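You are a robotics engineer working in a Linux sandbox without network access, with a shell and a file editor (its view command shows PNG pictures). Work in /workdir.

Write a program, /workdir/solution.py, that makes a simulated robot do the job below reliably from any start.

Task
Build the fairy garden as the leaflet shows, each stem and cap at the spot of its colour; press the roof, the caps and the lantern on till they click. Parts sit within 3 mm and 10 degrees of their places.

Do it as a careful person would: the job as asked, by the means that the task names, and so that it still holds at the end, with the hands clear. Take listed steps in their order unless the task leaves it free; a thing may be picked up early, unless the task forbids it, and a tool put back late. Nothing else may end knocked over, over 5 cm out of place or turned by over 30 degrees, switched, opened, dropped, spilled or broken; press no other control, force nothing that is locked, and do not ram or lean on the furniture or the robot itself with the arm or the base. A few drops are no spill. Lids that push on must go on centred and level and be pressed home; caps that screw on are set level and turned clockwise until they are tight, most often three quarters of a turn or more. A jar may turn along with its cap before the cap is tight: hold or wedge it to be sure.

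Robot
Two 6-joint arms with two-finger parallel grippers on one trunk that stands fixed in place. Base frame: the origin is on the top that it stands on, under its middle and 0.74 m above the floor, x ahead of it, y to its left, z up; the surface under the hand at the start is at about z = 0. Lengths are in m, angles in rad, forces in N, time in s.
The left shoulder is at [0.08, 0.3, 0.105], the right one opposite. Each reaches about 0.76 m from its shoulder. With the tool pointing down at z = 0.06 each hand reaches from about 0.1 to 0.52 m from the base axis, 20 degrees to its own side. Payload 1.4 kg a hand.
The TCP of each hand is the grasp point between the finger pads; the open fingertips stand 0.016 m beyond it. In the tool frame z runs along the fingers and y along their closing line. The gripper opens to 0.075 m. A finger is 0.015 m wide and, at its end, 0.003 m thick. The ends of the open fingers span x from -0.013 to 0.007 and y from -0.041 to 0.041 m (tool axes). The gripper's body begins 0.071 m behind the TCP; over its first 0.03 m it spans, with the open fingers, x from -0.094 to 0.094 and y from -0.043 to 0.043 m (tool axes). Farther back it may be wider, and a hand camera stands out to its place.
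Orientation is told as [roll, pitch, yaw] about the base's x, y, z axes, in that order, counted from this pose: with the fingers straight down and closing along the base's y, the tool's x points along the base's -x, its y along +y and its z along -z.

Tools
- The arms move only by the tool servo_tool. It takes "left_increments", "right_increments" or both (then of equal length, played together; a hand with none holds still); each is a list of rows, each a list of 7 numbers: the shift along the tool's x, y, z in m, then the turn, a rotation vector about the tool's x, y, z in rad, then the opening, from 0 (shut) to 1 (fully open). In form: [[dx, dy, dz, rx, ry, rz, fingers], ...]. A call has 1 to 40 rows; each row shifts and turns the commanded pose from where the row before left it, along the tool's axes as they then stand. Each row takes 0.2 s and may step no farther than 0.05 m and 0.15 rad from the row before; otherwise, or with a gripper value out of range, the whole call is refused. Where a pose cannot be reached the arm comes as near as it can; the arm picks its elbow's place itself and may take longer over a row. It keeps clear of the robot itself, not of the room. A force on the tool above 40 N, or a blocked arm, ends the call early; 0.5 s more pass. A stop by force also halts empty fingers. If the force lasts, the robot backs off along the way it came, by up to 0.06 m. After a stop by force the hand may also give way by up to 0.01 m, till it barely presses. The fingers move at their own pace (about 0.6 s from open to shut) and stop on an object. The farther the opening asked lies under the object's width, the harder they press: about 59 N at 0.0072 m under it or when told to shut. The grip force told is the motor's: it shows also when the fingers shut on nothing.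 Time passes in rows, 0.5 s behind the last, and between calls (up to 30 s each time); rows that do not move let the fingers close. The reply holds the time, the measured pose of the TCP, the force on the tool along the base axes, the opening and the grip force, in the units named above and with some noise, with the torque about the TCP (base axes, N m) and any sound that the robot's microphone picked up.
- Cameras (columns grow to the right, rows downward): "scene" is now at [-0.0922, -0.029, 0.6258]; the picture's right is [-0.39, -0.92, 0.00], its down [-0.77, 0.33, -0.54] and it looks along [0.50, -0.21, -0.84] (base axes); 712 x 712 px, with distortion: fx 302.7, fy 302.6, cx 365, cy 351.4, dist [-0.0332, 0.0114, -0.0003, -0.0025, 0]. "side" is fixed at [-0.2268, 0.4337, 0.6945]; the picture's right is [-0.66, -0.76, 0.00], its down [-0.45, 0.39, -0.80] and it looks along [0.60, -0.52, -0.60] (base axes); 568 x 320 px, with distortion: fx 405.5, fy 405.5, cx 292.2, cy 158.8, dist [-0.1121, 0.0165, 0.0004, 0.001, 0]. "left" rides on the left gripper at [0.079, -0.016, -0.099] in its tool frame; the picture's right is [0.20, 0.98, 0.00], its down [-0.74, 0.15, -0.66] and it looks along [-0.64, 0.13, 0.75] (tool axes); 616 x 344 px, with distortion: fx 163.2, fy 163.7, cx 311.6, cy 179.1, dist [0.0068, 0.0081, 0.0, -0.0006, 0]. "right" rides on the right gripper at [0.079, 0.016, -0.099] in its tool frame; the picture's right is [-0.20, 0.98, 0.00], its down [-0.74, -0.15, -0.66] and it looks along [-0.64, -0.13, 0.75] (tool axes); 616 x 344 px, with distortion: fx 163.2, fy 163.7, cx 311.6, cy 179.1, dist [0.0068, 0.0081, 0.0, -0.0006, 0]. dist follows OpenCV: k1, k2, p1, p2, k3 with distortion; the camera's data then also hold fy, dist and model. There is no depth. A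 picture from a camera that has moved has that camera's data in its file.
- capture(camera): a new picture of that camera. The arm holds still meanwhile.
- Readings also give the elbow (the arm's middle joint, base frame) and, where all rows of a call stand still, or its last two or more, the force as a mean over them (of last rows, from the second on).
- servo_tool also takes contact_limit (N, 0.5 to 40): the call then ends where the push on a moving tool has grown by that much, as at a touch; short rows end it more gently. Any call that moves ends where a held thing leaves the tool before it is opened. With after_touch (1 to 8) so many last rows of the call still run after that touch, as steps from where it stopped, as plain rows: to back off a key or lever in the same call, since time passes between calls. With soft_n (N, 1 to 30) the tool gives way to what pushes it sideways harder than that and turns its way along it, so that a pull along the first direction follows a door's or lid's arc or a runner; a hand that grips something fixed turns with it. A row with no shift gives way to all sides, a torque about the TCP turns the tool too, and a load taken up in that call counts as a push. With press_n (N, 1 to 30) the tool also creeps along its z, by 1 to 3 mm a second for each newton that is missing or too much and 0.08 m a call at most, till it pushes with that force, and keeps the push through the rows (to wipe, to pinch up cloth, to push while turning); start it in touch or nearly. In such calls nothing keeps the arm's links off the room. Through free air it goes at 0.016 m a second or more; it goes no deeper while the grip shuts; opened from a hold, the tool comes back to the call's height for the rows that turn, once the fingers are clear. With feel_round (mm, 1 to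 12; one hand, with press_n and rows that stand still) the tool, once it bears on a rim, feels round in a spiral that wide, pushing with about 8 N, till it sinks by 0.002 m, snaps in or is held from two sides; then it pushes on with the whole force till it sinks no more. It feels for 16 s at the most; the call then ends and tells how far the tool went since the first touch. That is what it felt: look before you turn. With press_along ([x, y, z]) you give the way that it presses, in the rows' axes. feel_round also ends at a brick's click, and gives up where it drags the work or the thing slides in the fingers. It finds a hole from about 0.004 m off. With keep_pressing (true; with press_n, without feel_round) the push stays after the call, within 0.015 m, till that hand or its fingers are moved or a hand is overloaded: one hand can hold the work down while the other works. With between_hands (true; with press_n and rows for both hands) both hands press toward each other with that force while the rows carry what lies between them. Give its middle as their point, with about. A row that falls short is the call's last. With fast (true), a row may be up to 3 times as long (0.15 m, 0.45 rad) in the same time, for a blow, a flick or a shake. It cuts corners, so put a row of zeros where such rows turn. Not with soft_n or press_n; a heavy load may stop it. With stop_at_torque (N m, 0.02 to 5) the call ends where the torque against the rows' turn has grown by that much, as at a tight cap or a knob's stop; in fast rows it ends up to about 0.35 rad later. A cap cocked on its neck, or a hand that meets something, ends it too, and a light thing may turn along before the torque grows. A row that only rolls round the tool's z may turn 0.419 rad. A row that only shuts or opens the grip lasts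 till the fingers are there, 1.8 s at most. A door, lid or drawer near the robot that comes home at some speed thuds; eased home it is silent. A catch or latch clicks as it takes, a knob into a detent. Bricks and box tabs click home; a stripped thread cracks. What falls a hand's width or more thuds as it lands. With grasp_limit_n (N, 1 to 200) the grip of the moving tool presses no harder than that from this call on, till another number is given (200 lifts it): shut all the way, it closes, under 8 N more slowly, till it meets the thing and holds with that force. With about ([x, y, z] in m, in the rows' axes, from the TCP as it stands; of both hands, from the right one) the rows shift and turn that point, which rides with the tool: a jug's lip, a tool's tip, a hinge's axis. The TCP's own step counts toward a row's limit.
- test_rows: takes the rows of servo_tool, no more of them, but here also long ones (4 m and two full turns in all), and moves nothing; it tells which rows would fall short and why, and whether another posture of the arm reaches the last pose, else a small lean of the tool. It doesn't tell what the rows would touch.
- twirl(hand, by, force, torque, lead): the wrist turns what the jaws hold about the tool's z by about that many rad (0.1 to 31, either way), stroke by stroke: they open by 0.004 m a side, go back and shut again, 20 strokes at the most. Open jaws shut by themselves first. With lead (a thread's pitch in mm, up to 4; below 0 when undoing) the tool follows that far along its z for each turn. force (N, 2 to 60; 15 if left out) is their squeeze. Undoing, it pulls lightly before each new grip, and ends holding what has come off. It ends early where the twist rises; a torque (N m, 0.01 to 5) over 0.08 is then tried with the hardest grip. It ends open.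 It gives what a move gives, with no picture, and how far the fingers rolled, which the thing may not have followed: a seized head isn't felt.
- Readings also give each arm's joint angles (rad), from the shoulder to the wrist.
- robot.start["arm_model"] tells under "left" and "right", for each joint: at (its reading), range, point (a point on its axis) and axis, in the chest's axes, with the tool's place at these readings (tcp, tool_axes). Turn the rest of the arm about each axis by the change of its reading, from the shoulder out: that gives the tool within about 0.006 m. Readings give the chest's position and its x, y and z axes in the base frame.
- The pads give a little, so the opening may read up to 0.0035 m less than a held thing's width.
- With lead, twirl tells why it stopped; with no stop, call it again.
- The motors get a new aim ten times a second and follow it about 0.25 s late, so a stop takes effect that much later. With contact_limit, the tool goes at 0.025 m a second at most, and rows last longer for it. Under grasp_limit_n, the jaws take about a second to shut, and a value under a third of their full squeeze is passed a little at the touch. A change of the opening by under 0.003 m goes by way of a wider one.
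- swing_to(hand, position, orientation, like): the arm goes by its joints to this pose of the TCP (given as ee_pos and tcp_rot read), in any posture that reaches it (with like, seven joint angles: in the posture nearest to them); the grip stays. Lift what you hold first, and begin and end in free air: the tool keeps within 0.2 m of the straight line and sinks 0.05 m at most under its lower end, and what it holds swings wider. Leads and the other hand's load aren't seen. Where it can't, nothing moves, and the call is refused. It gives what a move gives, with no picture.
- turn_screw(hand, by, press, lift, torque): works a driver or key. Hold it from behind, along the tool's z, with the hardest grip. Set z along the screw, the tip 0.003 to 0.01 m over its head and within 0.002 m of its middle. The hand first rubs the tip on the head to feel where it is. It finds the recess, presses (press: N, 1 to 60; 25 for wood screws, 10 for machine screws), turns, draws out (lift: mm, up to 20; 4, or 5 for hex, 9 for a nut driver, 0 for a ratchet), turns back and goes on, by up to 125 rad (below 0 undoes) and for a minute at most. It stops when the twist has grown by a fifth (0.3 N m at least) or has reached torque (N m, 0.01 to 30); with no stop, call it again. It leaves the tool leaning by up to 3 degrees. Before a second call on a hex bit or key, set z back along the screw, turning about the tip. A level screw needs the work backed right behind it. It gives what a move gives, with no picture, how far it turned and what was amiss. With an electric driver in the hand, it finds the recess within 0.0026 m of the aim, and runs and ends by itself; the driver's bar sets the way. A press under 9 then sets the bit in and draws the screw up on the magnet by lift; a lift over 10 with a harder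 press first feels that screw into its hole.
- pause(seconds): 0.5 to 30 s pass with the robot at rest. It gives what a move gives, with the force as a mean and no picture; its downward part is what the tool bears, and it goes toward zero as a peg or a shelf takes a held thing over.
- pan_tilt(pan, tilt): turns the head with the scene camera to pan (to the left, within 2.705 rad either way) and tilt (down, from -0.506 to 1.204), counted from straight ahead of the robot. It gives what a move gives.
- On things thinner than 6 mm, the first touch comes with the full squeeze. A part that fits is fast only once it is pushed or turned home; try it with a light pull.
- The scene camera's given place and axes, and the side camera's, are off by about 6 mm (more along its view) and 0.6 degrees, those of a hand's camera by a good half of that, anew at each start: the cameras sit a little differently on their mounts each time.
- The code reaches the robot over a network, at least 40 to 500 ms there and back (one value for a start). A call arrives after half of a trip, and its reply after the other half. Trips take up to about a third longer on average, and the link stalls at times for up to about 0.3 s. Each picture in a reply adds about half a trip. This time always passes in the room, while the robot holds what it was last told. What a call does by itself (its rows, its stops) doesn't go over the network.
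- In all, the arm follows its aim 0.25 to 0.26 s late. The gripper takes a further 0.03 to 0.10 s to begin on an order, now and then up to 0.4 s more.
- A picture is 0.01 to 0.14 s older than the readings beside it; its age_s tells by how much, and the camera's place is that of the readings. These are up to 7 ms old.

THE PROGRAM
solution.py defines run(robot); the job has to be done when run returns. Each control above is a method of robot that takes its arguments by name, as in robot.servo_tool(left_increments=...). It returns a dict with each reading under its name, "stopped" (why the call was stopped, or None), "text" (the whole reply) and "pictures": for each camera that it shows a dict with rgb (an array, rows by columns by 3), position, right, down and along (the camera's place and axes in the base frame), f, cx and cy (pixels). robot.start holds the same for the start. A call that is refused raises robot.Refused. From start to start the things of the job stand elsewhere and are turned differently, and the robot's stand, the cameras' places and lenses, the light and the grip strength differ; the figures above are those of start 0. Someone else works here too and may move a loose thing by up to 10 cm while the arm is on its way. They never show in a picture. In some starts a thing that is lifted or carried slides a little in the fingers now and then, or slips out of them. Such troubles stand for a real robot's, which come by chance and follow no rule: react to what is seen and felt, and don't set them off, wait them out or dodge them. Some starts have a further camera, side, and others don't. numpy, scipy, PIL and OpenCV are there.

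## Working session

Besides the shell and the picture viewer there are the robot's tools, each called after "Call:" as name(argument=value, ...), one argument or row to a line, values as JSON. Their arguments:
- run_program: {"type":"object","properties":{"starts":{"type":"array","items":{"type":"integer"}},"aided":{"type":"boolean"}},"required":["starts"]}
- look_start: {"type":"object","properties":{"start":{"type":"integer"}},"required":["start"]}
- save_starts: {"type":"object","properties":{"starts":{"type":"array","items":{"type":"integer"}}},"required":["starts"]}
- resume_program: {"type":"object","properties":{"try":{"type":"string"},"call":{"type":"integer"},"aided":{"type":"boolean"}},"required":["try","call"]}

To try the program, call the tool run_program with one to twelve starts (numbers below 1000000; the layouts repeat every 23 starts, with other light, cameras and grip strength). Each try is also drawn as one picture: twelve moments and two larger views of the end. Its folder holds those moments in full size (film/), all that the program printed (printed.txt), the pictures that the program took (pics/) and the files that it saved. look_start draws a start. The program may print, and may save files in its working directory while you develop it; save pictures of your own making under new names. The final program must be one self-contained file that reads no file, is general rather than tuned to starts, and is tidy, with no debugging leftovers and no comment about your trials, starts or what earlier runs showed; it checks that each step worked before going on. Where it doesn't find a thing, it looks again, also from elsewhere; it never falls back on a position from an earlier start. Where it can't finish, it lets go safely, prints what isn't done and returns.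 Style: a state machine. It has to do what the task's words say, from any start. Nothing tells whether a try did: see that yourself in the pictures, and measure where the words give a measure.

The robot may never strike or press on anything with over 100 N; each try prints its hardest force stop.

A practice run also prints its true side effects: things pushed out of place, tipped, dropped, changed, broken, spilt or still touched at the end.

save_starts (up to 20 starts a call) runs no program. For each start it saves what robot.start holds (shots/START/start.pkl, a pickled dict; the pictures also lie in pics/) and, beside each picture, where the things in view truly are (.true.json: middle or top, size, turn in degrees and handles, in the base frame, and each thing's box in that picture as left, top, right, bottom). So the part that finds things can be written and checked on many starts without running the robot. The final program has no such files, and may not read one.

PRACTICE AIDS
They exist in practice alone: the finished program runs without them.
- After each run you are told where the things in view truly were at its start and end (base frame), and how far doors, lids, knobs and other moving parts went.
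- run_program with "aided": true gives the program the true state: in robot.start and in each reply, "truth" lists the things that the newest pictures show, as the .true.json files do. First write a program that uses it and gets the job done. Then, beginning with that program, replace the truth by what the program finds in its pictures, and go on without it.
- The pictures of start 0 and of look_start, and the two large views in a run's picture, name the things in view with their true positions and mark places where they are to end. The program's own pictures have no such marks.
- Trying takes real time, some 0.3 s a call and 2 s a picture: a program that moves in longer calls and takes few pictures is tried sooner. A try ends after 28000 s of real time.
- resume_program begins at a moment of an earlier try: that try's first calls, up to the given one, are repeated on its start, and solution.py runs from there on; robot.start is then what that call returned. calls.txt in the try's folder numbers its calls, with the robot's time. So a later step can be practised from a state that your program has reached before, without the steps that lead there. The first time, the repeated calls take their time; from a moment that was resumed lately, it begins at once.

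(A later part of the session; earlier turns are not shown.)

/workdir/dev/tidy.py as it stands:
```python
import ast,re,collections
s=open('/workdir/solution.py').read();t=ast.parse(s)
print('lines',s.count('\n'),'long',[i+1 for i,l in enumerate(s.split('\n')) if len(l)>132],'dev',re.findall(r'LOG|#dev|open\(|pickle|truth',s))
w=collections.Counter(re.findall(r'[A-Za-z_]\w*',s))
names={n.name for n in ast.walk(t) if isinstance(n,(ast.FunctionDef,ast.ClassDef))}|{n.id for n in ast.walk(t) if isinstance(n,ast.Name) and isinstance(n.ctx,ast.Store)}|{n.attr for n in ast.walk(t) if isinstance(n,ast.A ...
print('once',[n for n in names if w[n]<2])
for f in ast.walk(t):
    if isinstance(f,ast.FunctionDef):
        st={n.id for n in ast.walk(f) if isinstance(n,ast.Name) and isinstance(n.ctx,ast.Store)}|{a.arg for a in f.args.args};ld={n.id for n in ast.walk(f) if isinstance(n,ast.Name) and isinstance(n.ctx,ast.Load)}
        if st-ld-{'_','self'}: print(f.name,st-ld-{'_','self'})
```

View /workdir/dev/a.png

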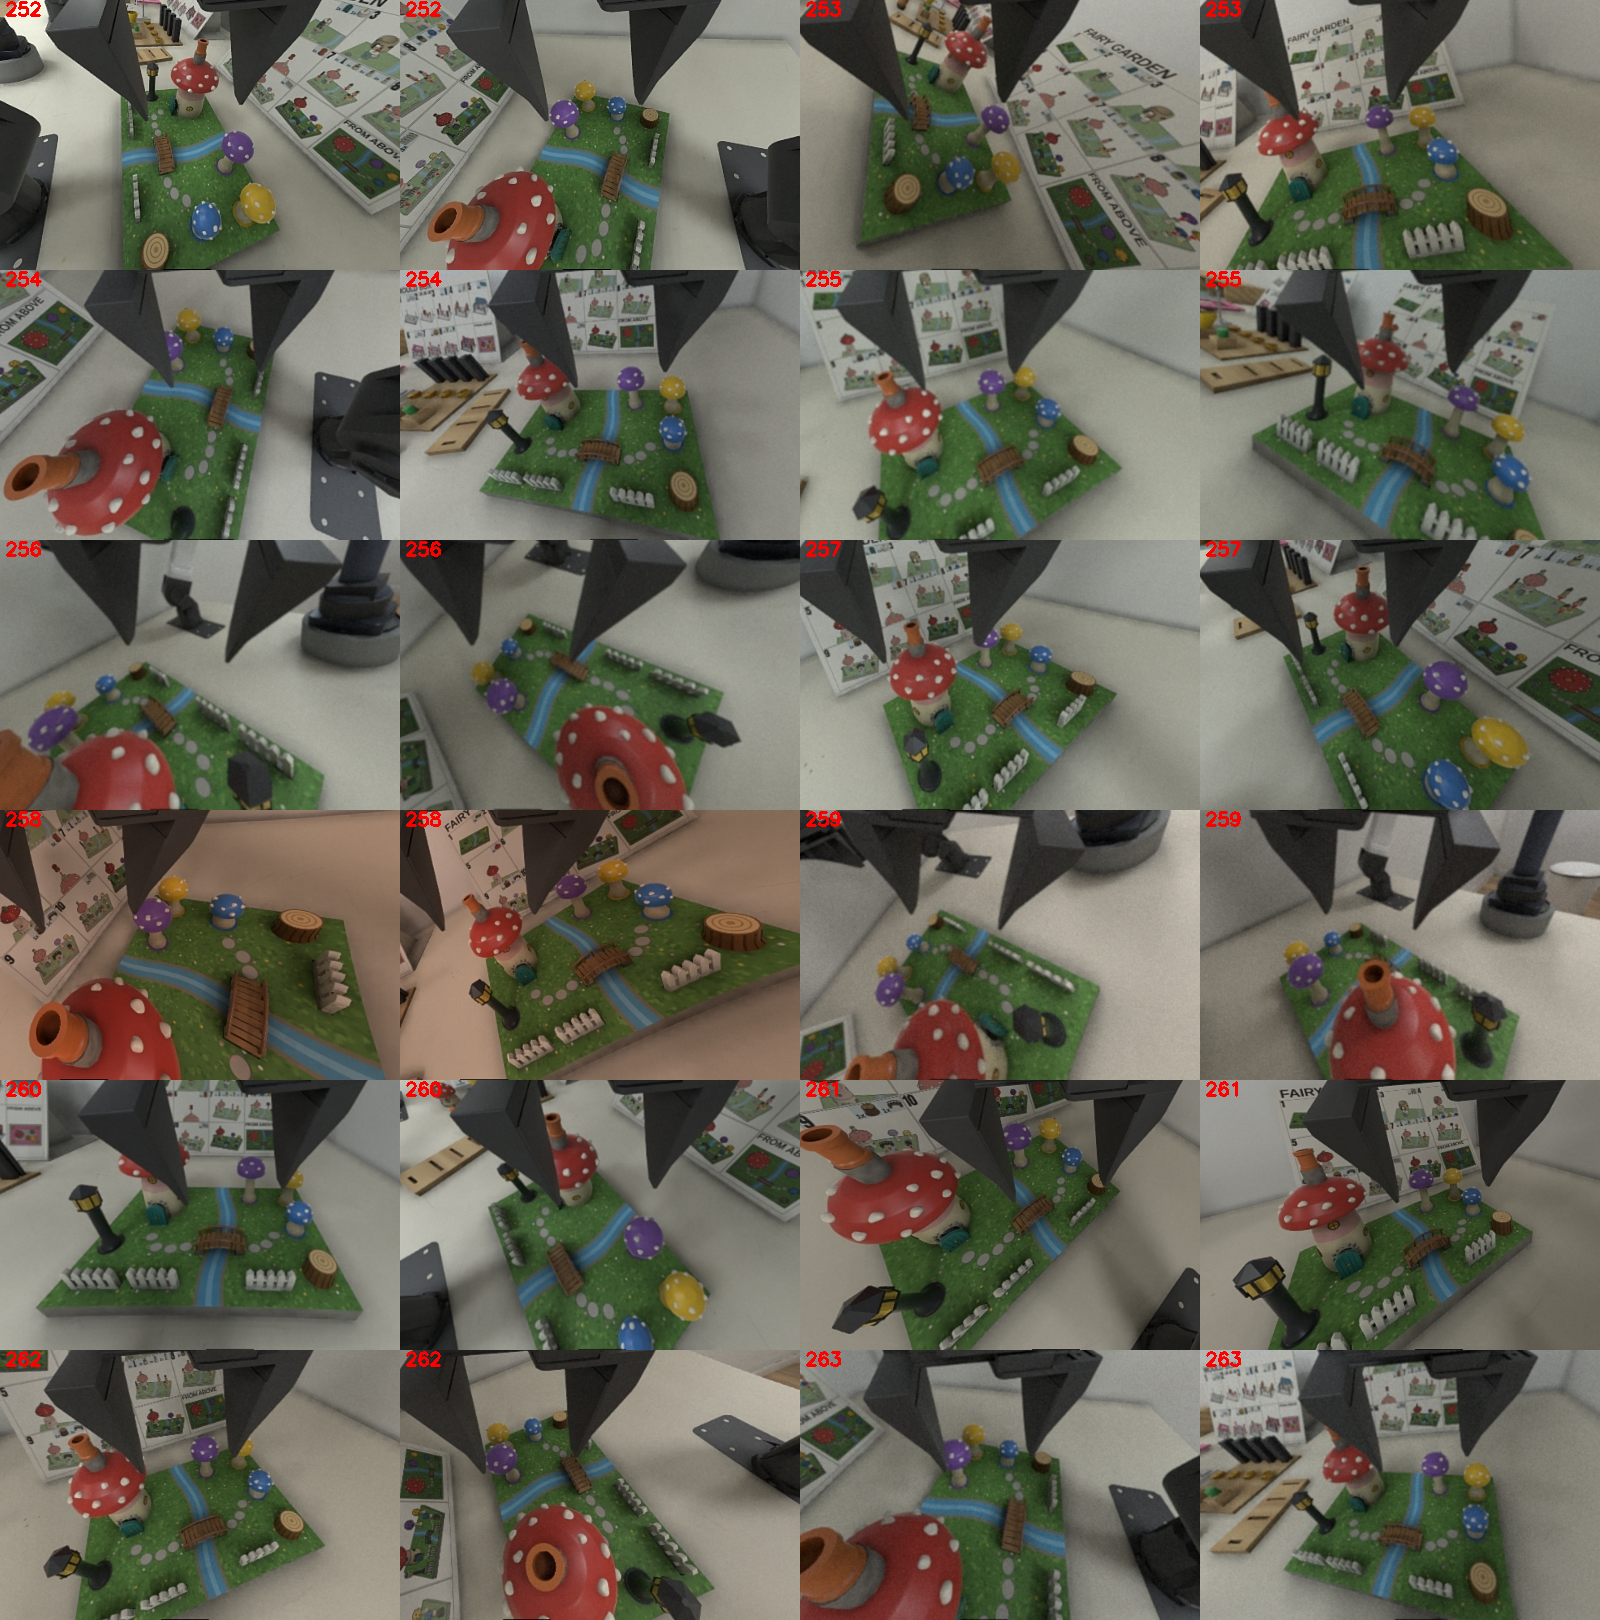

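Call:
run_program(
  starts=[264,265,266,267,268,269,270,271,272,273,274],
)

```text
start 264: the program ran to its end; ended at 999 s after 651 calls; force stops 0; side effects: none; picture: runs/037_start264/film.png
truly, at the start (base frame, m): garden base middle [0.273, -0.338, 0.015], turned -94.0 degrees; electric tea light middle [0.189, -0.141, 0.017], turned -112.0 degrees; lower storey middle [0.299, -0.138, 0.023], turned -94.0 degrees; upper storey middle [0.468, -0.265, 0.019], turned -75.0 degrees; chimney pot middle [0.401, -0.199, 0.01], turned -95.0 degrees; cottage door middle [0.196, -0.056, 0.025], turned -91.0 degrees; picket fence middle [0.236, -0.056, 0.021], turned -91.0 degrees; picket fence middle [0.276, -0.057, 0.021], turned -91.0 degrees; picket fence middle [0.316, -0.057, 0.021], turned -91.0 degrees; tall stem middle [0.461, -0.487, 0.03], turned -95.0 degrees; medium stem middle [0.388, -0.603, 0.023], turned -93.0 degrees; short stem middle [0.462, -0.655, 0.016], turned -108.0 degrees; lamp post middle [0.487, -0.535, 0.033], turned -110.0 degrees; tree stump middle [0.514, -0.644, 0.01], turned -117.0 degrees; little bridge middle [0.213, -0.541, 0.016], turned -81.0 degrees; cottage roof middle [0.479, -0.045, 0.032], turned -102.0 degrees
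truly, at the end (base frame, m): garden base middle [0.273, -0.338, 0.015], turned -94.0 degrees; electric tea light middle [0.313, -0.265, 0.037], turned -160.0 degrees; lower storey middle [0.314, -0.266, 0.043], turned -95.0 degrees; upper storey middle [0.313, -0.266, 0.078], turned -94.0 degrees; chimney pot middle [0.313, -0.266, 0.156], turned -83.0 degrees; cottage door middle [0.279, -0.264, 0.033], turned -93.0 degrees; picket fence middle [0.194, -0.394, 0.029], turned 86.0 degrees; picket fence middle [0.202, -0.288, 0.029], turned -94.0 degrees; picket fence middle [0.205, -0.232, 0.029], turned -94.0 degrees; tall stem middle [0.325, -0.394, 0.05], turned -97.0 degrees; medium stem middle [0.317, -0.453, 0.043], turned -82.0 degrees; short stem middle [0.259, -0.445, 0.036], turned -97.0 degrees; lamp post middle [0.251, -0.218, 0.053], turned 125.0 degrees; tree stump middle [0.205, -0.448, 0.03], turned -105.0 degrees; little bridge middle [0.24, -0.348, 0.029], turned -94.0 degrees; cottage roof middle [0.313, -0.266, 0.122], turned -120.0 degrees
the garden is built

start 265: the program ran to its end; ended at 1166 s after 738 calls; force stops 0; side effects: none; picture: runs/037_start265/film.png
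truly, at the start (base frame, m): garden base middle [0.293, -0.29, 0.015], turned -99.0 degrees; electric tea light middle [0.168, -0.088, 0.017], turned -66.0 degrees; lower storey middle [0.296, -0.039, 0.023], turned -105.0 degrees; upper storey middle [0.394, -0.077, 0.019], turned -92.0 degrees; chimney pot middle [0.452, -0.102, 0.01], turned -120.0 degrees; cottage door middle [0.108, 0.006, 0.025], turned -87.0 degrees; picket fence middle [0.148, 0.008, 0.021], turned -87.0 degrees; picket fence middle [0.188, 0.01, 0.021], turned -87.0 degrees; picket fence middle [0.228, 0.012, 0.021], turned -87.0 degrees; tall stem middle [0.356, -0.479, 0.03], turned -102.0 degrees; medium stem middle [0.396, -0.575, 0.023], turned -117.0 degrees; short stem middle [0.378, -0.634, 0.016], turned -108.0 degrees; lamp post middle [0.47, -0.463, 0.033], turned -82.0 degrees; tree stump middle [0.554, -0.591, 0.01], turned -74.0 degrees; little bridge middle [0.139, -0.463, 0.016], turned -111.0 degrees; cottage roof middle [0.522, 0.021, 0.032], turned -111.0 degrees
truly, at the end (base frame, m): garden base middle [0.293, -0.29, 0.015], turned -99.0 degrees; electric tea light middle [0.34, -0.221, 0.037], turned -120.0 degrees; lower storey middle [0.34, -0.221, 0.043], turned -98.0 degrees; upper storey middle [0.34, -0.221, 0.078], turned -98.0 degrees; chimney pot middle [0.341, -0.221, 0.156], turned -114.0 degrees; cottage door middle [0.306, -0.216, 0.033], turned -99.0 degrees; picket fence middle [0.226, -0.233, 0.029], turned 81.0 degrees; picket fence middle [0.235, -0.178, 0.029], turned -99.0 degrees; picket fence middle [0.21, -0.34, 0.029], turned 81.0 degrees; tall stem middle [0.34, -0.35, 0.05], turned -82.0 degrees; medium stem middle [0.326, -0.408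, 0.043], turned -96.0 degrees; short stem middle [0.27, -0.395, 0.036], turned -57.0 degrees; lamp post middle [0.281, -0.169, 0.053], turned -79.0 degrees; tree stump middle [0.215, -0.393, 0.03], turned -97.0 degrees; little bridge middle [0.259, -0.297, 0.029], turned -99.0 degrees; cottage roof middle [0.34, -0.221, 0.122], turned -148.0 degrees
upper storey: not gripped
roof: the fingers don't get round it
the garden is built

start 266: the program ran to its end; ended at 1096 s after 707 calls; force stops 0; side effects: none; picture: runs/037_start266/film.png
truly, at the start (base frame, m): garden base middle [0.319, -0.384, 0.015], turned -82.0 degrees; electric tea light middle [0.221, -0.179, 0.017], turned -106.0 degrees; lower storey middle [0.296, -0.154, 0.023], turned -81.0 degrees; upper storey middle [0.407, -0.177, 0.019], turned -84.0 degrees; chimney pot middle [0.361, -0.12, 0.01], turned -85.0 degrees; cottage door middle [0.092, -0.064, 0.025], turned -104.0 degrees; picket fence middle [0.131, -0.074, 0.021], turned -104.0 degrees; picket fence middle [0.17, -0.083, 0.021], turned -104.0 degrees; picket fence middle [0.209, -0.093, 0.021], turned -104.0 degrees; tall stem middle [0.458, -0.468, 0.03], turned -62.0 degrees; medium stem middle [0.37, -0.626, 0.023], turned -92.0 degrees; short stem middle [0.259, -0.644, 0.016], turned -91.0 degrees; lamp post middle [0.417, -0.598, 0.033], turned -76.0 degrees; tree stump middle [0.421, -0.698, 0.01], turned -102.0 degrees; little bridge middle [0.104, -0.589, 0.016], turned -70.0 degrees; cottage roof middle [0.517, -0.077, 0.032], turned -66.0 degrees
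truly, at the end (base frame, m): garden base middle [0.319, -0.384, 0.015], turned -82.0 degrees; electric tea light middle [0.343, -0.304, 0.037], turned -142.0 degrees; lower storey middle [0.344, -0.305, 0.043], turned -81.0 degrees; upper storey middle [0.344, -0.305, 0.078], turned -80.0 degrees; chimney pot middle [0.345, -0.305, 0.156], turned -121.0 degrees; cottage door middle [0.309, -0.31, 0.033], turned -81.0 degrees; picket fence middle [0.231, -0.294, 0.029], turned 99.0 degrees; picket fence middle [0.239, -0.349, 0.029], turned 98.0 degrees; picket fence middle [0.255, -0.456, 0.029], turned 98.0 degrees; tall stem middle [0.382, -0.427, 0.05], turned -56.0 degrees; medium stem middle [0.386, -0.487, 0.043], turned -83.0 degrees; short stem middle [0.328, -0.491, 0.036], turned -70.0 degrees; lamp post middle [0.272, -0.271, 0.053], turned -54.0 degrees; tree stump middle [0.276, -0.505, 0.03], turned -95.0 degrees; little bridge middle [0.289, -0.4, 0.029], turned -82.0 degrees; cottage roof middle [0.344, -0.305, 0.122], turned -104.0 degrees
the garden is built

start 267: the program ran to its end; ended at 1192 s after 717 calls; force stops 0; side effects: none; picture: runs/037_start267/film.png
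truly, at the start (base frame, m): garden base middle [0.342, -0.19, 0.015], turned -77.0 degrees; electric tea light middle [0.161, 0.025, 0.017], turned -126.0 degrees; lower storey middle [0.279, 0.032, 0.023], turned -104.0 degrees; upper storey middle [0.388, 0.017, 0.019], turned -106.0 degrees; chimney pot middle [0.467, 0.002, 0.01], turned -77.0 degrees; cottage door middle [0.224, 0.124, 0.025], turned -93.0 degrees; picket fence middle [0.264, 0.122, 0.021], turned -93.0 degrees; picket fence middle [0.304, 0.12, 0.021], turned -93.0 degrees; picket fence middle [0.344, 0.118, 0.021], turned -93.0 degrees; tall stem middle [0.348, -0.384, 0.03], turned -104.0 degrees; medium stem middle [0.393, -0.448, 0.023], turned -102.0 degrees; short stem middle [0.321, -0.506, 0.016], turned -83.0 degrees; lamp post middle [0.493, -0.377, 0.033], turned -111.0 degrees; cottage roof middle [0.425, 0.111, 0.032], turned -90.0 degrees; toadstool cap middle [0.272, -0.393, 0.012], turned -84.0 degrees; toadstool cap middle [0.318, -0.457, 0.011], turned -99.0 degrees
truly, at the end (base frame, m): garden base middle [0.342, -0.19, 0.015], turned -77.0 degrees; electric tea light middle [0.36, -0.109, 0.037], turned -157.0 degrees; lower storey middle [0.36, -0.11, 0.043], turned -81.0 degrees; upper storey middle [0.36, -0.109, 0.078], turned -76.0 degrees; chimney pot middle [0.361, -0.109, 0.156], turned -66.0 degrees; cottage door middle [0.326, -0.117, 0.033], turned -77.0 degrees; picket fence middle [0.259, -0.162, 0.029], turned -77.0 degrees; picket fence middle [0.247, -0.108, 0.029], turned -77.0 degrees; picket fence middle [0.283, -0.267, 0.029], turned 103.0 degrees; tall stem middle [0.408, -0.229, 0.05], turned -76.0 degrees; medium stem middle [0.417, -0.288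, 0.043], turned -75.0 degrees; short stem middle [0.359, -0.297, 0.036], turned -114.0 degrees; lamp post middle [0.286, -0.082, 0.053], turned -98.0 degrees; tree stump middle [0.308, -0.315, 0.03], turned -111.0 degrees; little bridge middle [0.313, -0.209, 0.029], turned -77.0 degrees; cottage roof middle [0.36, -0.109, 0.122], turned -106.0 degrees
the garden is built

start 268: the program ran to its end; ended at 1146 s after 708 calls; force stops 0; side effects: none; picture: runs/037_start268/film.png
truly, at the start (base frame, m): garden base middle [0.293, -0.286, 0.015], turned -91.0 degrees; electric tea light middle [0.102, -0.137, 0.017], turned -55.0 degrees; lower storey middle [0.277, -0.093, 0.023], turned -72.0 degrees; upper storey middle [0.37, -0.09, 0.019], turned -79.0 degrees; chimney pot middle [0.46, -0.207, 0.01], turned -78.0 degrees; cottage door middle [0.212, 0.001, 0.025], turned -75.0 degrees; picket fence middle [0.25, 0.011, 0.021], turned -75.0 degrees; picket fence middle [0.289, 0.022, 0.021], turned -75.0 degrees; picket fence middle [0.328, 0.032, 0.021], turned -75.0 degrees; tall stem middle [0.459, -0.441, 0.03], turned -105.0 degrees; medium stem middle [0.382, -0.561, 0.023], turned -86.0 degrees; short stem middle [0.445, -0.609, 0.016], turned -58.0 degrees; lamp post middle [0.384, -0.517, 0.033], turned -92.0 degrees; tree stump middle [0.547, -0.582, 0.01], turned -66.0 degrees; little bridge middle [0.149, -0.431, 0.016], turned -79.0 degrees; cottage roof middle [0.419, 0.025, 0.032], turned -91.0 degrees
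truly, at the end (base frame, m): garden base middle [0.293, -0.286, 0.015], turned -91.0 degrees; electric tea light middle [0.331, -0.211, 0.037], turned -100.0 degrees; lower storey middle [0.33, -0.212, 0.043], turned -92.0 degrees; upper storey middle [0.33, -0.211, 0.078], turned -90.0 degrees; chimney pot middle [0.33, -0.211, 0.156], turned -126.0 degrees; cottage door middle [0.295, -0.211, 0.033], turned -91.0 degrees; picket fence middle [0.218, -0.347, 0.029], turned 89.0 degrees; picket fence middle [0.22, -0.183, 0.029], turned -91.0 degrees; picket fence middle [0.219, -0.239, 0.029], turned -91.0 degrees; tall stem middle [0.348, -0.339, 0.05], turned -91.0 degrees; medium stem middle [0.343, -0.399, 0.043], turned -71.0 degrees; short stem middle [0.285, -0.393, 0.036], turned -46.0 degrees; lamp post middle [0.265, -0.168, 0.053], turned 42.0 degrees; tree stump middle [0.231, -0.399, 0.03], turned -112.0 degrees; little bridge middle [0.261, -0.297, 0.029], turned -91.0 degrees; cottage roof middle [0.33, -0.211, 0.122], turned -121.0 degrees
the garden is built

start 269: the program ran to its end; ended at 994 s after 624 calls; force stops 0; side effects: none; picture: runs/037_start269/film.png
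truly, at the start (base frame, m): garden base middle [0.342, -0.291, 0.015], turned -98.0 degrees; electric tea light middle [0.182, -0.132, 0.017], turned -55.0 degrees; lower storey middle [0.285, -0.086, 0.023], turned -94.0 degrees; upper storey middle [0.399, -0.093, 0.019], turned -90.0 degrees; chimney pot middle [0.523, -0.09, 0.01], turned -69.0 degrees; cottage door middle [0.107, 0.025, 0.025], turned -89.0 degrees; picket fence middle [0.147, 0.026, 0.021], turned -89.0 degrees; picket fence middle [0.187, 0.026, 0.021], turned -89.0 degrees; picket fence middle [0.227, 0.027, 0.021], turned -89.0 degrees; tall stem middle [0.349, -0.473, 0.03], turned -87.0 degrees; medium stem middle [0.261, -0.533, 0.023], turned -70.0 degrees; short stem middle [0.319, -0.63, 0.016], turned -62.0 degrees; lamp post middle [0.385, -0.53, 0.033], turned -72.0 degrees; tree stump middle [0.454, -0.627, 0.01], turned -85.0 degrees; little bridge middle [0.164, -0.539, 0.016], turned -79.0 degrees; cottage roof middle [0.352, 0.007, 0.032], turned -89.0 degrees
truly, at the end (base frame, m): garden base middle [0.342, -0.291, 0.015], turned -98.0 degrees; electric tea light middle [0.387, -0.221, 0.037], turned -106.0 degrees; lower storey middle [0.388, -0.222, 0.043], turned -96.0 degrees; upper storey middle [0.387, -0.222, 0.078], turned -95.0 degrees; chimney pot middle [0.387, -0.222, 0.156], turned -77.0 degrees; cottage door middle [0.353, -0.217, 0.033], turned -97.0 degrees; picket fence middle [0.274, -0.236, 0.029], turned -98.0 degrees; picket fence middle [0.282, -0.18, 0.029], turned 82.0 degrees; picket fence middle [0.26, -0.343, 0.029], turned -98.0 degrees; tall stem middle [0.391, -0.35, 0.05], turned -66.0 degrees; medium stem middle [0.378, -0.409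, 0.043], turned -46.0 degrees; short stem middle [0.321, -0.397, 0.036], turned -40.0 degrees; lamp post middle [0.328, -0.17, 0.053], turned 60.0 degrees; tree stump middle [0.267, -0.396, 0.03], turned -47.0 degrees; little bridge middle [0.309, -0.299, 0.029], turned 82.0 degrees; cottage roof middle [0.387, -0.222, 0.122], turned -125.0 degrees
the garden is built

start 270: the program ran to its end; ended at 1274 s after 673 calls; force stops 0; side effects: none; picture: runs/037_start270/film.png
truly, at the start (base frame, m): garden base middle [0.305, -0.383, 0.015], turned -96.0 degrees; electric tea light middle [0.225, -0.154, 0.017], turned -125.0 degrees; lower storey middle [0.298, -0.18, 0.023], turned -77.0 degrees; upper storey middle [0.375, -0.164, 0.019], turned -88.0 degrees; chimney pot middle [0.449, -0.229, 0.01], turned -122.0 degrees; cottage door middle [0.226, -0.071, 0.025], turned -88.0 degrees; picket fence middle [0.266, -0.069, 0.021], turned -88.0 degrees; picket fence middle [0.306, -0.068, 0.021], turned -88.0 degrees; picket fence middle [0.346, -0.066, 0.021], turned -88.0 degrees; tall stem middle [0.249, -0.568, 0.03], turned -62.0 degrees; medium stem middle [0.466, -0.527, 0.023], turned -79.0 degrees; short stem middle [0.407, -0.686, 0.016], turned -82.0 degrees; lamp post middle [0.398, -0.616, 0.033], turned -101.0 degrees; tree stump middle [0.474, -0.724, 0.01], turned -63.0 degrees; little bridge middle [0.173, -0.587, 0.016], turned -71.0 degrees; cottage roof middle [0.479, -0.104, 0.032], turned -97.0 degrees
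truly, at the end (base frame, m): garden base middle [0.305, -0.383, 0.015], turned -96.0 degrees; electric tea light middle [0.349, -0.312, 0.037], turned -160.0 degrees; lower storey middle [0.349, -0.313, 0.043], turned -97.0 degrees; upper storey middle [0.349, -0.312, 0.078], turned -96.0 degrees; chimney pot middle [0.35, -0.312, 0.156], turned -112.0 degrees; cottage door middle [0.315, -0.309, 0.033], turned -96.0 degrees; picket fence middle [0.242, -0.274, 0.029], turned -96.0 degrees; picket fence middle [0.236, -0.33, 0.029], turned -96.0 degrees; picket fence middle [0.225, -0.436, 0.029], turned 84.0 degrees; tall stem middle [0.355, -0.441, 0.05], turned -38.0 degrees; medium stem middle [0.345, -0.5, 0.043], turned -68.0 degrees; short stem middle [0.287, -0.49, 0.036], turned -75.0 degrees; lamp post middle [0.288, -0.263, 0.053], turned -77.0 degrees; tree stump middle [0.233, -0.49, 0.03], turned -69.0 degrees; little bridge middle [0.272, -0.392, 0.029], turned -96.0 degrees; cottage roof middle [0.349, -0.312, 0.122], turned -135.0 degrees
the garden is built

start 271: the program ran to its end; ended at 1354 s after 688 calls; force stops 0; side effects: none; picture: runs/037_start271/film.png
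truly, at the start (base frame, m): garden base middle [0.331, -0.382, 0.015], turned -85.0 degrees; electric tea light middle [0.182, -0.181, 0.017], turned -125.0 degrees; lower storey middle [0.298, -0.187, 0.023], turned -89.0 degrees; upper storey middle [0.375, -0.141, 0.019], turned -88.0 degrees; chimney pot middle [0.458, -0.235, 0.01], turned -80.0 degrees; cottage door middle [0.17, -0.097, 0.025], turned -92.0 degrees; picket fence middle [0.21, -0.099, 0.021], turned -92.0 degrees; picket fence middle [0.25, -0.1, 0.021], turned -92.0 degrees; picket fence middle [0.29, -0.101, 0.021], turned -92.0 degrees; tall stem middle [0.378, -0.575, 0.03], turned -61.0 degrees; medium stem middle [0.35, -0.661, 0.023], turned -66.0 degrees; short stem middle [0.345, -0.709, 0.016], turned -100.0 degrees; lamp post middle [0.426, -0.562, 0.033], turned -104.0 degrees; tree stump middle [0.525, -0.734, 0.01], turned -110.0 degrees; little bridge middle [0.185, -0.639, 0.016], turned -90.0 degrees; cottage roof middle [0.533, -0.083, 0.032], turned -80.0 degrees
truly, at the end (base frame, m): garden base middle [0.331, -0.382, 0.015], turned -85.0 degrees; electric tea light middle [0.359, -0.304, 0.037], turned -149.0 degrees; lower storey middle [0.36, -0.304, 0.043], turned -87.0 degrees; upper storey middle [0.36, -0.304, 0.078], turned -86.0 degrees; chimney pot middle [0.36, -0.305, 0.156], turned -74.0 degrees; cottage door middle [0.326, -0.307, 0.033], turned -85.0 degrees; picket fence middle [0.252, -0.343, 0.029], turned 95.0 degrees; picket fence middle [0.247, -0.287, 0.029], turned -85.0 degrees; picket fence middle [0.262, -0.45, 0.029], turned 95.0 degrees; tall stem middle [0.391, -0.429, 0.05], turned -40.0 degrees; medium stem middle [0.392, -0.489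, 0.043], turned -46.0 degrees; short stem middle [0.334, -0.49, 0.036], turned -79.0 degrees; lamp post middle [0.29, -0.267, 0.053], turned -69.0 degrees; tree stump middle [0.281, -0.501, 0.03], turned -66.0 degrees; little bridge middle [0.299, -0.397, 0.029], turned 95.0 degrees; cottage roof middle [0.36, -0.304, 0.122], turned -105.0 degrees
lantern: not gripped
the garden is built

start 272: the program ran to its end; ended at 975 s after 648 calls; force stops 0; side effects: none; picture: runs/037_start272/film.png
truly, at the start (base frame, m): garden base middle [0.331, -0.288, 0.015], turned -106.0 degrees; electric tea light middle [0.086, -0.152, 0.017], turned -90.0 degrees; lower storey middle [0.291, -0.085, 0.023], turned -90.0 degrees; upper storey middle [0.369, -0.084, 0.019], turned -91.0 degrees; chimney pot middle [0.492, -0.094, 0.01], turned -90.0 degrees; cottage door middle [0.224, -0.003, 0.025], turned -85.0 degrees; picket fence middle [0.264, 0.001, 0.021], turned -85.0 degrees; picket fence middle [0.303, 0.004, 0.021], turned -85.0 degrees; picket fence middle [0.343, 0.007, 0.021], turned -85.0 degrees; tall stem middle [0.391, -0.481, 0.03], turned -102.0 degrees; medium stem middle [0.392, -0.527, 0.023], turned -62.0 degrees; short stem middle [0.25, -0.484, 0.016], turned -129.0 degrees; lamp post middle [0.466, -0.485, 0.033], turned -67.0 degrees; tree stump middle [0.518, -0.607, 0.01], turned -93.0 degrees; little bridge middle [0.156, -0.477, 0.016], turned -72.0 degrees; cottage roof middle [0.432, 0.003, 0.032], turned -89.0 degrees
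truly, at the end (base frame, m): garden base middle [0.331, -0.288, 0.015], turned -106.0 degrees; electric tea light middle [0.386, -0.226, 0.037], turned -135.0 degrees; lower storey middle [0.386, -0.226, 0.043], turned -104.0 degrees; upper storey middle [0.386, -0.226, 0.078], turned -104.0 degrees; chimney pot middle [0.386, -0.226, 0.156], turned -105.0 degrees; cottage door middle [0.353, -0.217, 0.033], turned -106.0 degrees; picket fence middle [0.288, -0.169, 0.029], turned -106.0 degrees; picket fence middle [0.272, -0.223, 0.029], turned -106.0 degrees; picket fence middle [0.242, -0.326, 0.029], turned -106.0 degrees; tall stem middle [0.37, -0.353, 0.05], turned -89.0 degrees; medium stem middle [0.349, -0.41, 0.043], turned -49.0 degrees; short stem middle [0.294, -0.39, 0.036], turned -102.0 degrees; lamp post middle [0.335, -0.166, 0.053], turned -56.0 degrees; tree stump middle [0.241, -0.38, 0.03], turned -112.0 degrees; little bridge middle [0.297, -0.29, 0.029], turned -106.0 degrees; cottage roof middle [0.386, -0.226, 0.122], turned -106.0 degrees
the garden is built

start 273: the program ran to its end; ended at 1146 s after 659 calls; force stops 0; side effects: none; picture: runs/037_start273/film.png
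truly, at the start (base frame, m): garden base middle [0.325, -0.294, 0.015], turned -92.0 degrees; electric tea light middle [0.124, -0.099, 0.017], turned -82.0 degrees; lower storey middle [0.296, -0.109, 0.023], turned -90.0 degrees; upper storey middle [0.399, -0.082, 0.019], turned -77.0 degrees; chimney pot middle [0.48, -0.194, 0.01], turned -120.0 degrees; cottage door middle [0.201, 0.005, 0.025], turned -82.0 degrees; picket fence middle [0.241, 0.011, 0.021], turned -82.0 degrees; picket fence middle [0.28, 0.017, 0.021], turned -82.0 degrees; picket fence middle [0.32, 0.022, 0.021], turned -82.0 degrees; tall stem middle [0.363, -0.48, 0.03], turned -109.0 degrees; medium stem middle [0.364, -0.567, 0.023], turned -84.0 degrees; short stem middle [0.413, -0.616, 0.016], turned -118.0 degrees; lamp post middle [0.412, -0.497, 0.033], turned -109.0 degrees; tree stump middle [0.526, -0.502, 0.01], turned -70.0 degrees; little bridge middle [0.205, -0.517, 0.016], turned -82.0 degrees; cottage roof middle [0.41, 0.01, 0.032], turned -90.0 degrees
truly, at the end (base frame, m): garden base middle [0.325, -0.294, 0.015], turned -92.0 degrees; electric tea light middle [0.362, -0.22, 0.037], turned -142.0 degrees; lower storey middle [0.363, -0.221, 0.043], turned -89.0 degrees; upper storey middle [0.362, -0.22, 0.078], turned -89.0 degrees; chimney pot middle [0.362, -0.22, 0.156], turned 176.0 degrees; cottage door middle [0.328, -0.219, 0.033], turned -92.0 degrees; picket fence middle [0.252, -0.246, 0.029], turned -92.0 degrees; picket fence middle [0.253, -0.19, 0.029], turned -92.0 degrees; picket fence middle [0.248, -0.354, 0.029], turned 88.0 degrees; tall stem middle [0.379, -0.348, 0.05], turned -80.0 degrees; medium stem middle [0.373, -0.408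, 0.043], turned -72.0 degrees; short stem middle [0.315, -0.402, 0.036], turned -89.0 degrees; lamp post middle [0.298, -0.176, 0.053], turned 26.0 degrees; tree stump middle [0.261, -0.406, 0.03], turned -87.0 degrees; little bridge middle [0.292, -0.305, 0.029], turned -92.0 degrees; cottage roof middle [0.362, -0.22, 0.122], turned -122.0 degrees
the garden is built

start 274: the program ran to its end; ended at 969 s after 632 calls; force stops 0; side effects: none; picture: runs/037_start274/film.png
truly, at the start (base frame, m): garden base middle [0.339, -0.179, 0.015], turned -83.0 degrees; electric tea light middle [0.188, -0.031, 0.017], turned -119.0 degrees; lower storey middle [0.291, 0.039, 0.023], turned -80.0 degrees; upper storey middle [0.407, 0.034, 0.019], turned -96.0 degrees; chimney pot middle [0.477, -0.085, 0.01], turned -94.0 degrees; cottage door middle [0.162, 0.128, 0.025], turned -87.0 degrees; picket fence middle [0.202, 0.13, 0.021], turned -87.0 degrees; picket fence middle [0.242, 0.132, 0.021], turned -87.0 degrees; picket fence middle [0.282, 0.134, 0.021], turned -87.0 degrees; tall stem middle [0.374, -0.385, 0.03], turned -95.0 degrees; medium stem middle [0.352, -0.467, 0.023], turned -91.0 degrees; short stem middle [0.401, -0.552, 0.016], turned -116.0 degrees; lamp post middle [0.421, -0.363, 0.033], turned -114.0 degrees; tree stump middle [0.458, -0.516, 0.01], turned -61.0 degrees; little bridge middle [0.214, -0.463, 0.016], turned -86.0 degrees; cottage roof middle [0.504, 0.121, 0.032], turned -109.0 degrees
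truly, at the end (base frame, m): garden base middle [0.339, -0.179, 0.015], turned -83.0 degrees; electric tea light middle [0.365, -0.1, 0.037], turned -156.0 degrees; lower storey middle [0.366, -0.1, 0.043], turned -81.0 degrees; upper storey middle [0.365, -0.1, 0.078], turned -81.0 degrees; chimney pot middle [0.366, -0.1, 0.156], turned -117.0 degrees; cottage door middle [0.331, -0.104, 0.033], turned -82.0 degrees; picket fence middle [0.26, -0.143, 0.029], turned -83.0 degrees; picket fence middle [0.274, -0.25, 0.029], turned -83.0 degrees; picket fence middle [0.253, -0.088, 0.029], turned -83.0 degrees; tall stem middle [0.402, -0.223, 0.05], turned -58.0 degrees; medium stem middle [0.405, -0.284, 0.043], turned -66.0 degrees; short stem middle [0.347, -0.287, 0.036], turned -17.0 degrees; lamp post middle [0.294, -0.066, 0.053], turned 75.0 degrees; tree stump middle [0.294, -0.3, 0.03], turned -37.0 degrees; little bridge middle [0.309, -0.195, 0.029], turned 97.0 degrees; cottage roof middle [0.365, -0.1, 0.122], turned -117.0 degrees
roof: the garden base is out of sight
the garden is built
```

```bash
cd /workdir && cmp solution.py /tmp/solution036.py && echo same && python3 dev/tidy.py; wc solution.py; cd dev && cat endpics.py && python3 endpics.py 037
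```

```text
same
lines 2525 long [] dev []
once []
  2525  16336 130447 solution.py
import sys,glob,cv2,numpy as np
ims=[]
for d in sorted(glob.glob(f'../runs/{sys.argv[1]}_*')):
    fs=sorted(glob.glob(d+'/pics/*.png'),key=lambda f:int(f.split('/')[-1].split('_')[0]))[-4:];c=[]
    for f in fs:
        im=cv2.imread(f);b,g,r=cv2.split(im.astype(float));m=cv2.morphologyEx(np.uint8((g>1.25*r)&(g>1.4*b)),cv2.MORPH_CLOSE,np.ones((41,41)))
        n,l,st,ce=cv2.connectedComponentsWithStats(m)
        if n<2: continue
        k=1+st[1:,4].argmax();x,y,w,h,a=st[k];cx=int(np.clip(x+w/2,200,416))
        c.append((abs(y+h/2-130)+abs(x+w/2-308)*.5,cv2.resize(im[:270,cx-200:cx+200][::-1,::-1],(400,270))))
    for _,im in sorted(c,key=lambda e:e[0])[:2]:
        im=im.copy();cv2.putText(im,d[-3:],(5,15),0,.6,(0,0,255),2);ims.append(im)
while len(ims)%4: ims.append(ims[0]*0)
cv2.imwrite('a.png',np.vstack([np.hstack(ims[i:i+4]) for i in range(0,len(ims),4)]))
```

View /workdir/dev/a.png

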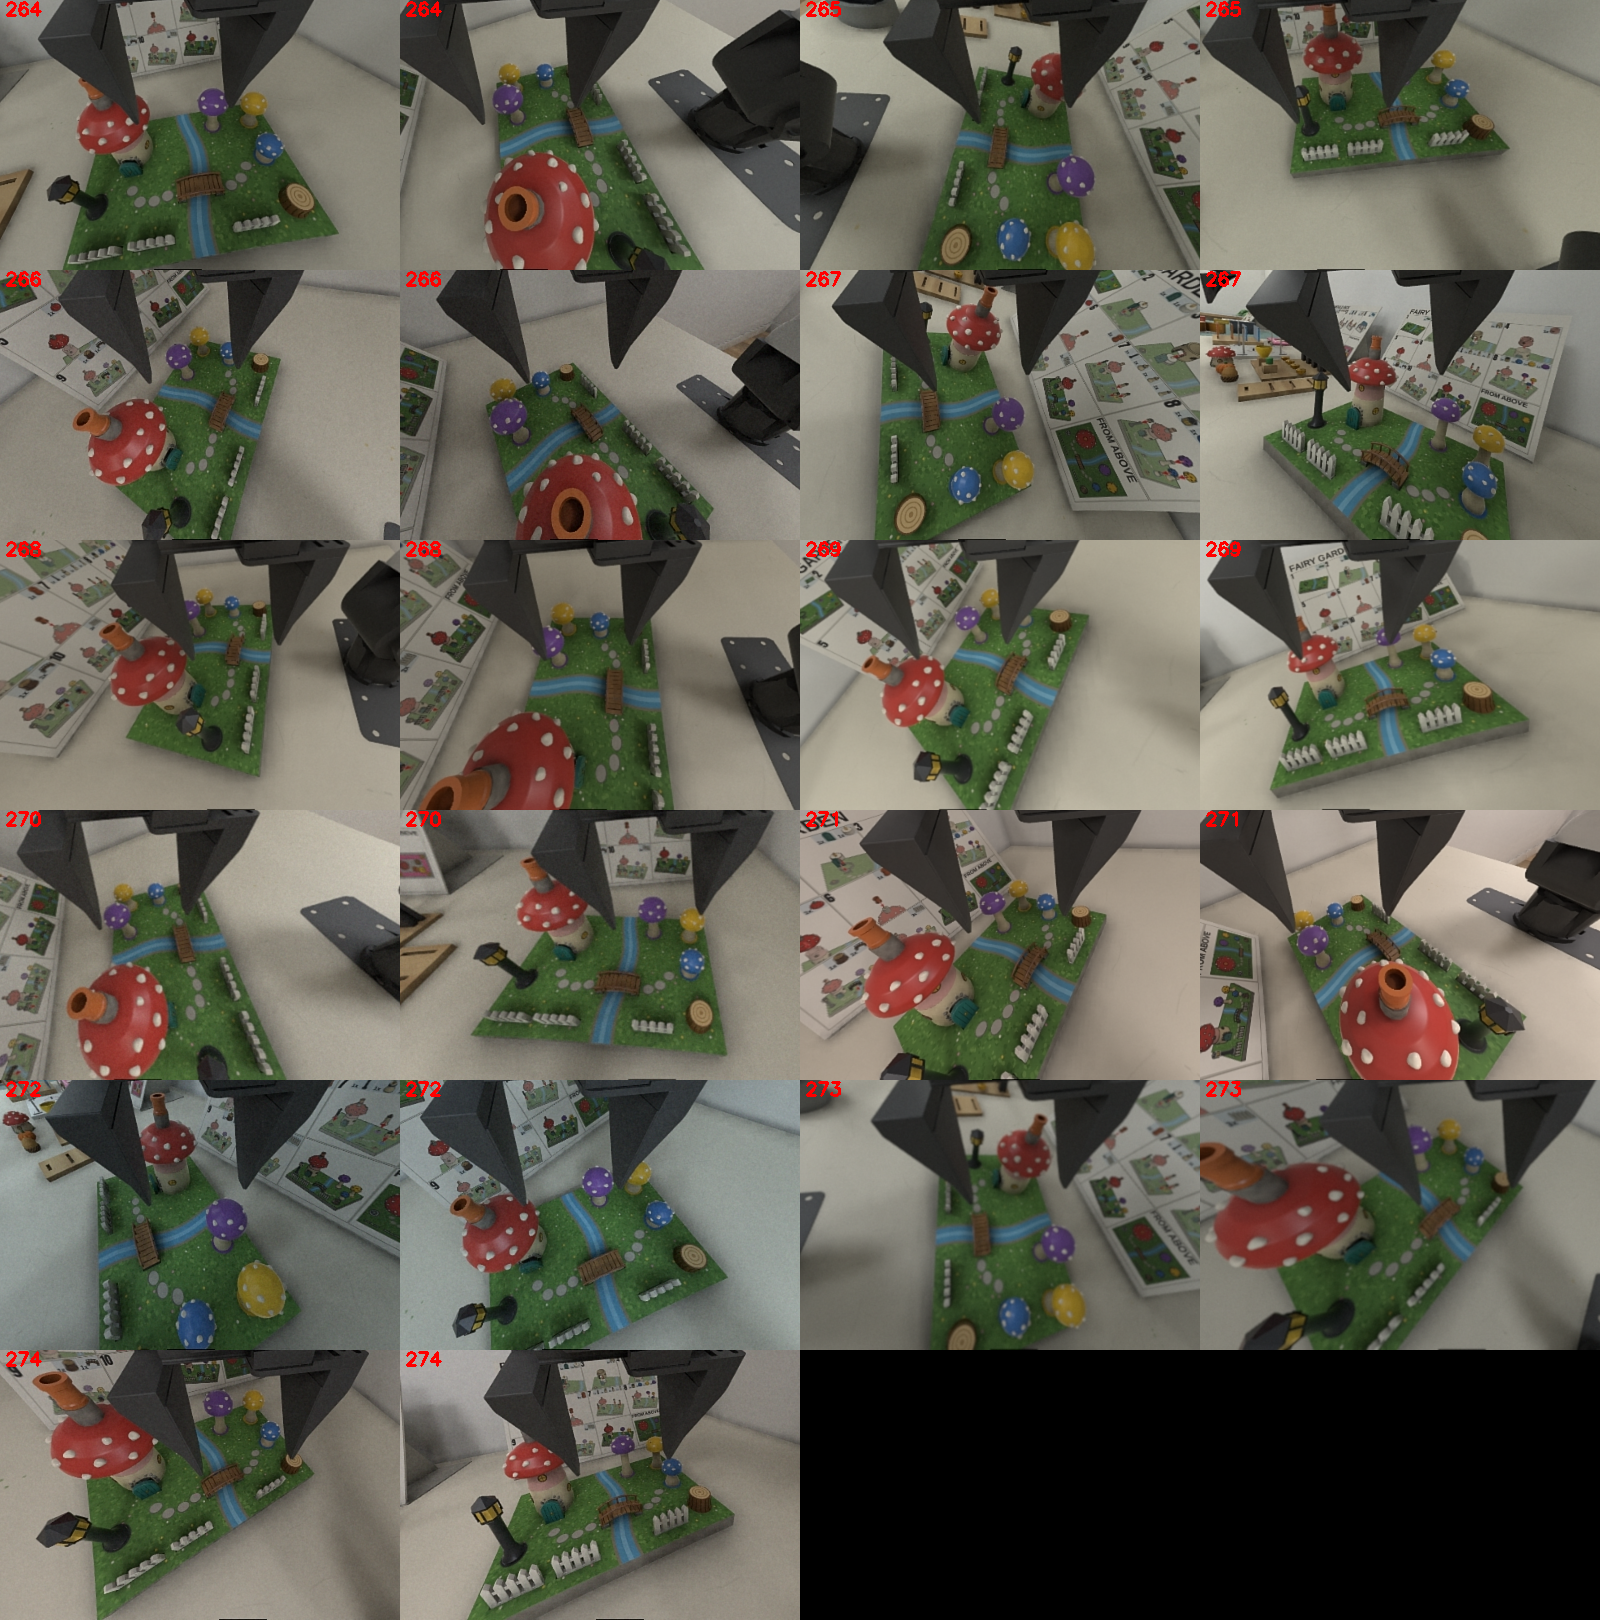

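```bash
cd /workdir && ls -d runs/037* && ls runs/037_*264* && for d in runs/037_*; do echo "== $d"; tail -n 5 $d/printed.txt; done; cat dev/meas.py
```

```text
runs/037_start264
runs/037_start265
runs/037_start266
runs/037_start267
runs/037_start268
runs/037_start269
runs/037_start270
runs/037_start271
runs/037_start272
runs/037_start273
runs/037_start274
calls.txt
film
film.png
pics
printed.txt
solution.py
== runs/037_start264
the garden is built
== runs/037_start265
upper storey: not gripped
roof: the fingers don't get round it
the garden is built
== runs/037_start266
the garden is built
== runs/037_start267
the garden is built
== runs/037_start268
the garden is built
== runs/037_start269
the garden is built
== runs/037_start270
the garden is built
== runs/037_start271
lantern: not gripped
the garden is built
== runs/037_start272
the garden is built
== runs/037_start273
the garden is built
== runs/037_start274
roof: the garden base is out of sight
the garden is built
import numpy as np
# base; tea lower upper pot door f f f tall med short lamp stump bridge roof  (mm, mm, deg)
D={252:"271 -294 -96;314 -223 0;314 -223 -95;314 -223 -95;314 -223 0;280 -219 -96;190 -347 83;208 -185 -96;202 -240 -96;321 -352 0;310 -411 0;253 -401 0;253 -173 0;199 -401 0;237 -303 83;314 -223 0",
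253:"327 -189 -78;346 -109 0;347 -109 -78;346 -109 -77;346 -109 0;313 -115 -78;245 -160 -78;266 -265 102;233 -104 -78;392 -229 0;400 -288 0;343 -296 0;273 -80 0;291 -313 0;298 -208 -78;346 -109 0",
254:"259 -284 -91;297 -209 0;297 -210 -89;297 -210 -90;297 -210 0;262 -208 -91;187 -180 -91;186 -235 -91;183 -344 89;314 -337 0;308 -397 0;250 -391 0;232 -165 0;196 -396 0;226 -294 -91;297 -210 0",
255:"293 -344 -86;323 -266 0;324 -267 -84;323 -266 -86;324 -266 0;289 -270 -86;216 -304 94;223 -411 94;212 -247 -86;353 -392 0;353 -452 0;294 -452 0;255 -229 0;241 -462 0;262 -358 -86;323 -266 0",
256:"307 -83 -83;333 -4 0;335 -4 -82;334 -5 157;334 -5 0;300 -9 -83;221 9 -83;228 -47 -82;241 -154 98;369 -128 0;373 -188 0;315 -191 0;263 30 0;262 -204 0;277 -100 97;334 -5 0",
257:"347 -288 -91;385 -213 0;385 -213 -91;384 -214 -90;384 -214 0;350 -213 -91;274 -185 -91;273 -241 -91;272 -348 89;402 -341 0;397 -401 0;339 -396 0;319 -169 0;285 -401 0;315 -300 90;384 -214 0",
258:"346 -195 -79;367 -115 0;368 -114 -77;368 -114 -78;368 -114 0;334 -121 -80;265 -163 -79;255 -109 -79;285 -269 101;411 -236 0;418 -296 0;361 -302 0;295 -85 0;308 -318 0;317 -213 -79;368 -114 0",
259:"288 -86 -89;323 -10 0;324 -11 -90;324 -10 -91;324 -10 0;289 -12 -89;214 -41 -89;213 15 -89;216 -150 91;345 -137 0;342 -198 0;284 -195 0;256 31 0;230 -201 0;256 -99 -89;324 -10 0",
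260:"258 -357 -93;298 -284 0;298 -284 -93;298 -284 -91;298 -284 0;262 -283 -93;188 -252 87;186 -308 -93;180 -415 87;311 -412 0;304 -471 0;246 -464 0;233 -238 0;192 -468 0;225 -368 -93;298 -284 0",
261:"296 -247 -84;324 -169 0;325 -168 -82;324 -169 -82;324 -169 0;290 -173 -83;218 -209 -84;229 -317 96;212 -153 -84;357 -293 0;360 -353 0;302 -355 0;254 -133 0;249 -367 0;266 -262 -84;324 -169 0",
262:"335 -390 -90;371 -316 0;371 -315 -91;370 -315 -89;370 -315 0;337 -315 -90;261 -289 90;261 -452 90;261 -344 90;391 -442 0;387 -502 0;329 -498 0;305 -273 0;275 -504 0;303 -403 -90;370 -315 0",
263:"267 -284 -93;306 -211 0;306 -211 -92;306 -211 -91;306 -211 0;271 -209 -92;190 -343 87;195 -235 -92;197 -179 -92;320 -338 0;314 -398 0;256 -392 0;242 -165 0;202 -395 0;234 -294 -92;306 -211 0"}
def check(D):
    C=[(-75,36)];F=[(-102,-74),(-46,-74),(62,-74)]
    G=[(C,0),(C,360),(C,360),(C,0),([(-75,1.5)],360),(F,180),(F,180),(F,180),([(52,56)],0),([(112,52)],0),([(108,-6)],0),([(-118,-30)],0),([(114,-60)],0),([(12,-32)],180),(C,0)]
    for s,t in D.items():
        A=np.array([[float(v) for v in e.split()] for e in t.split(';')]);b=A[0];z=((A[1:,0]-b[0])+1j*(A[1:,1]-b[1]))*np.exp(-1j*np.radians(b[2]))
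        print(s,'worst offset %.1f mm'%max(min(abs(p-complex(*g)) for g in gs) for p,(gs,_) in zip(z,G)),'turns',[int((a-b[2]+P/2)%P-P/2) for a,(_,P) in zip(A[1:,2],G) if P])
if __name__=='__main__': check(D)
```

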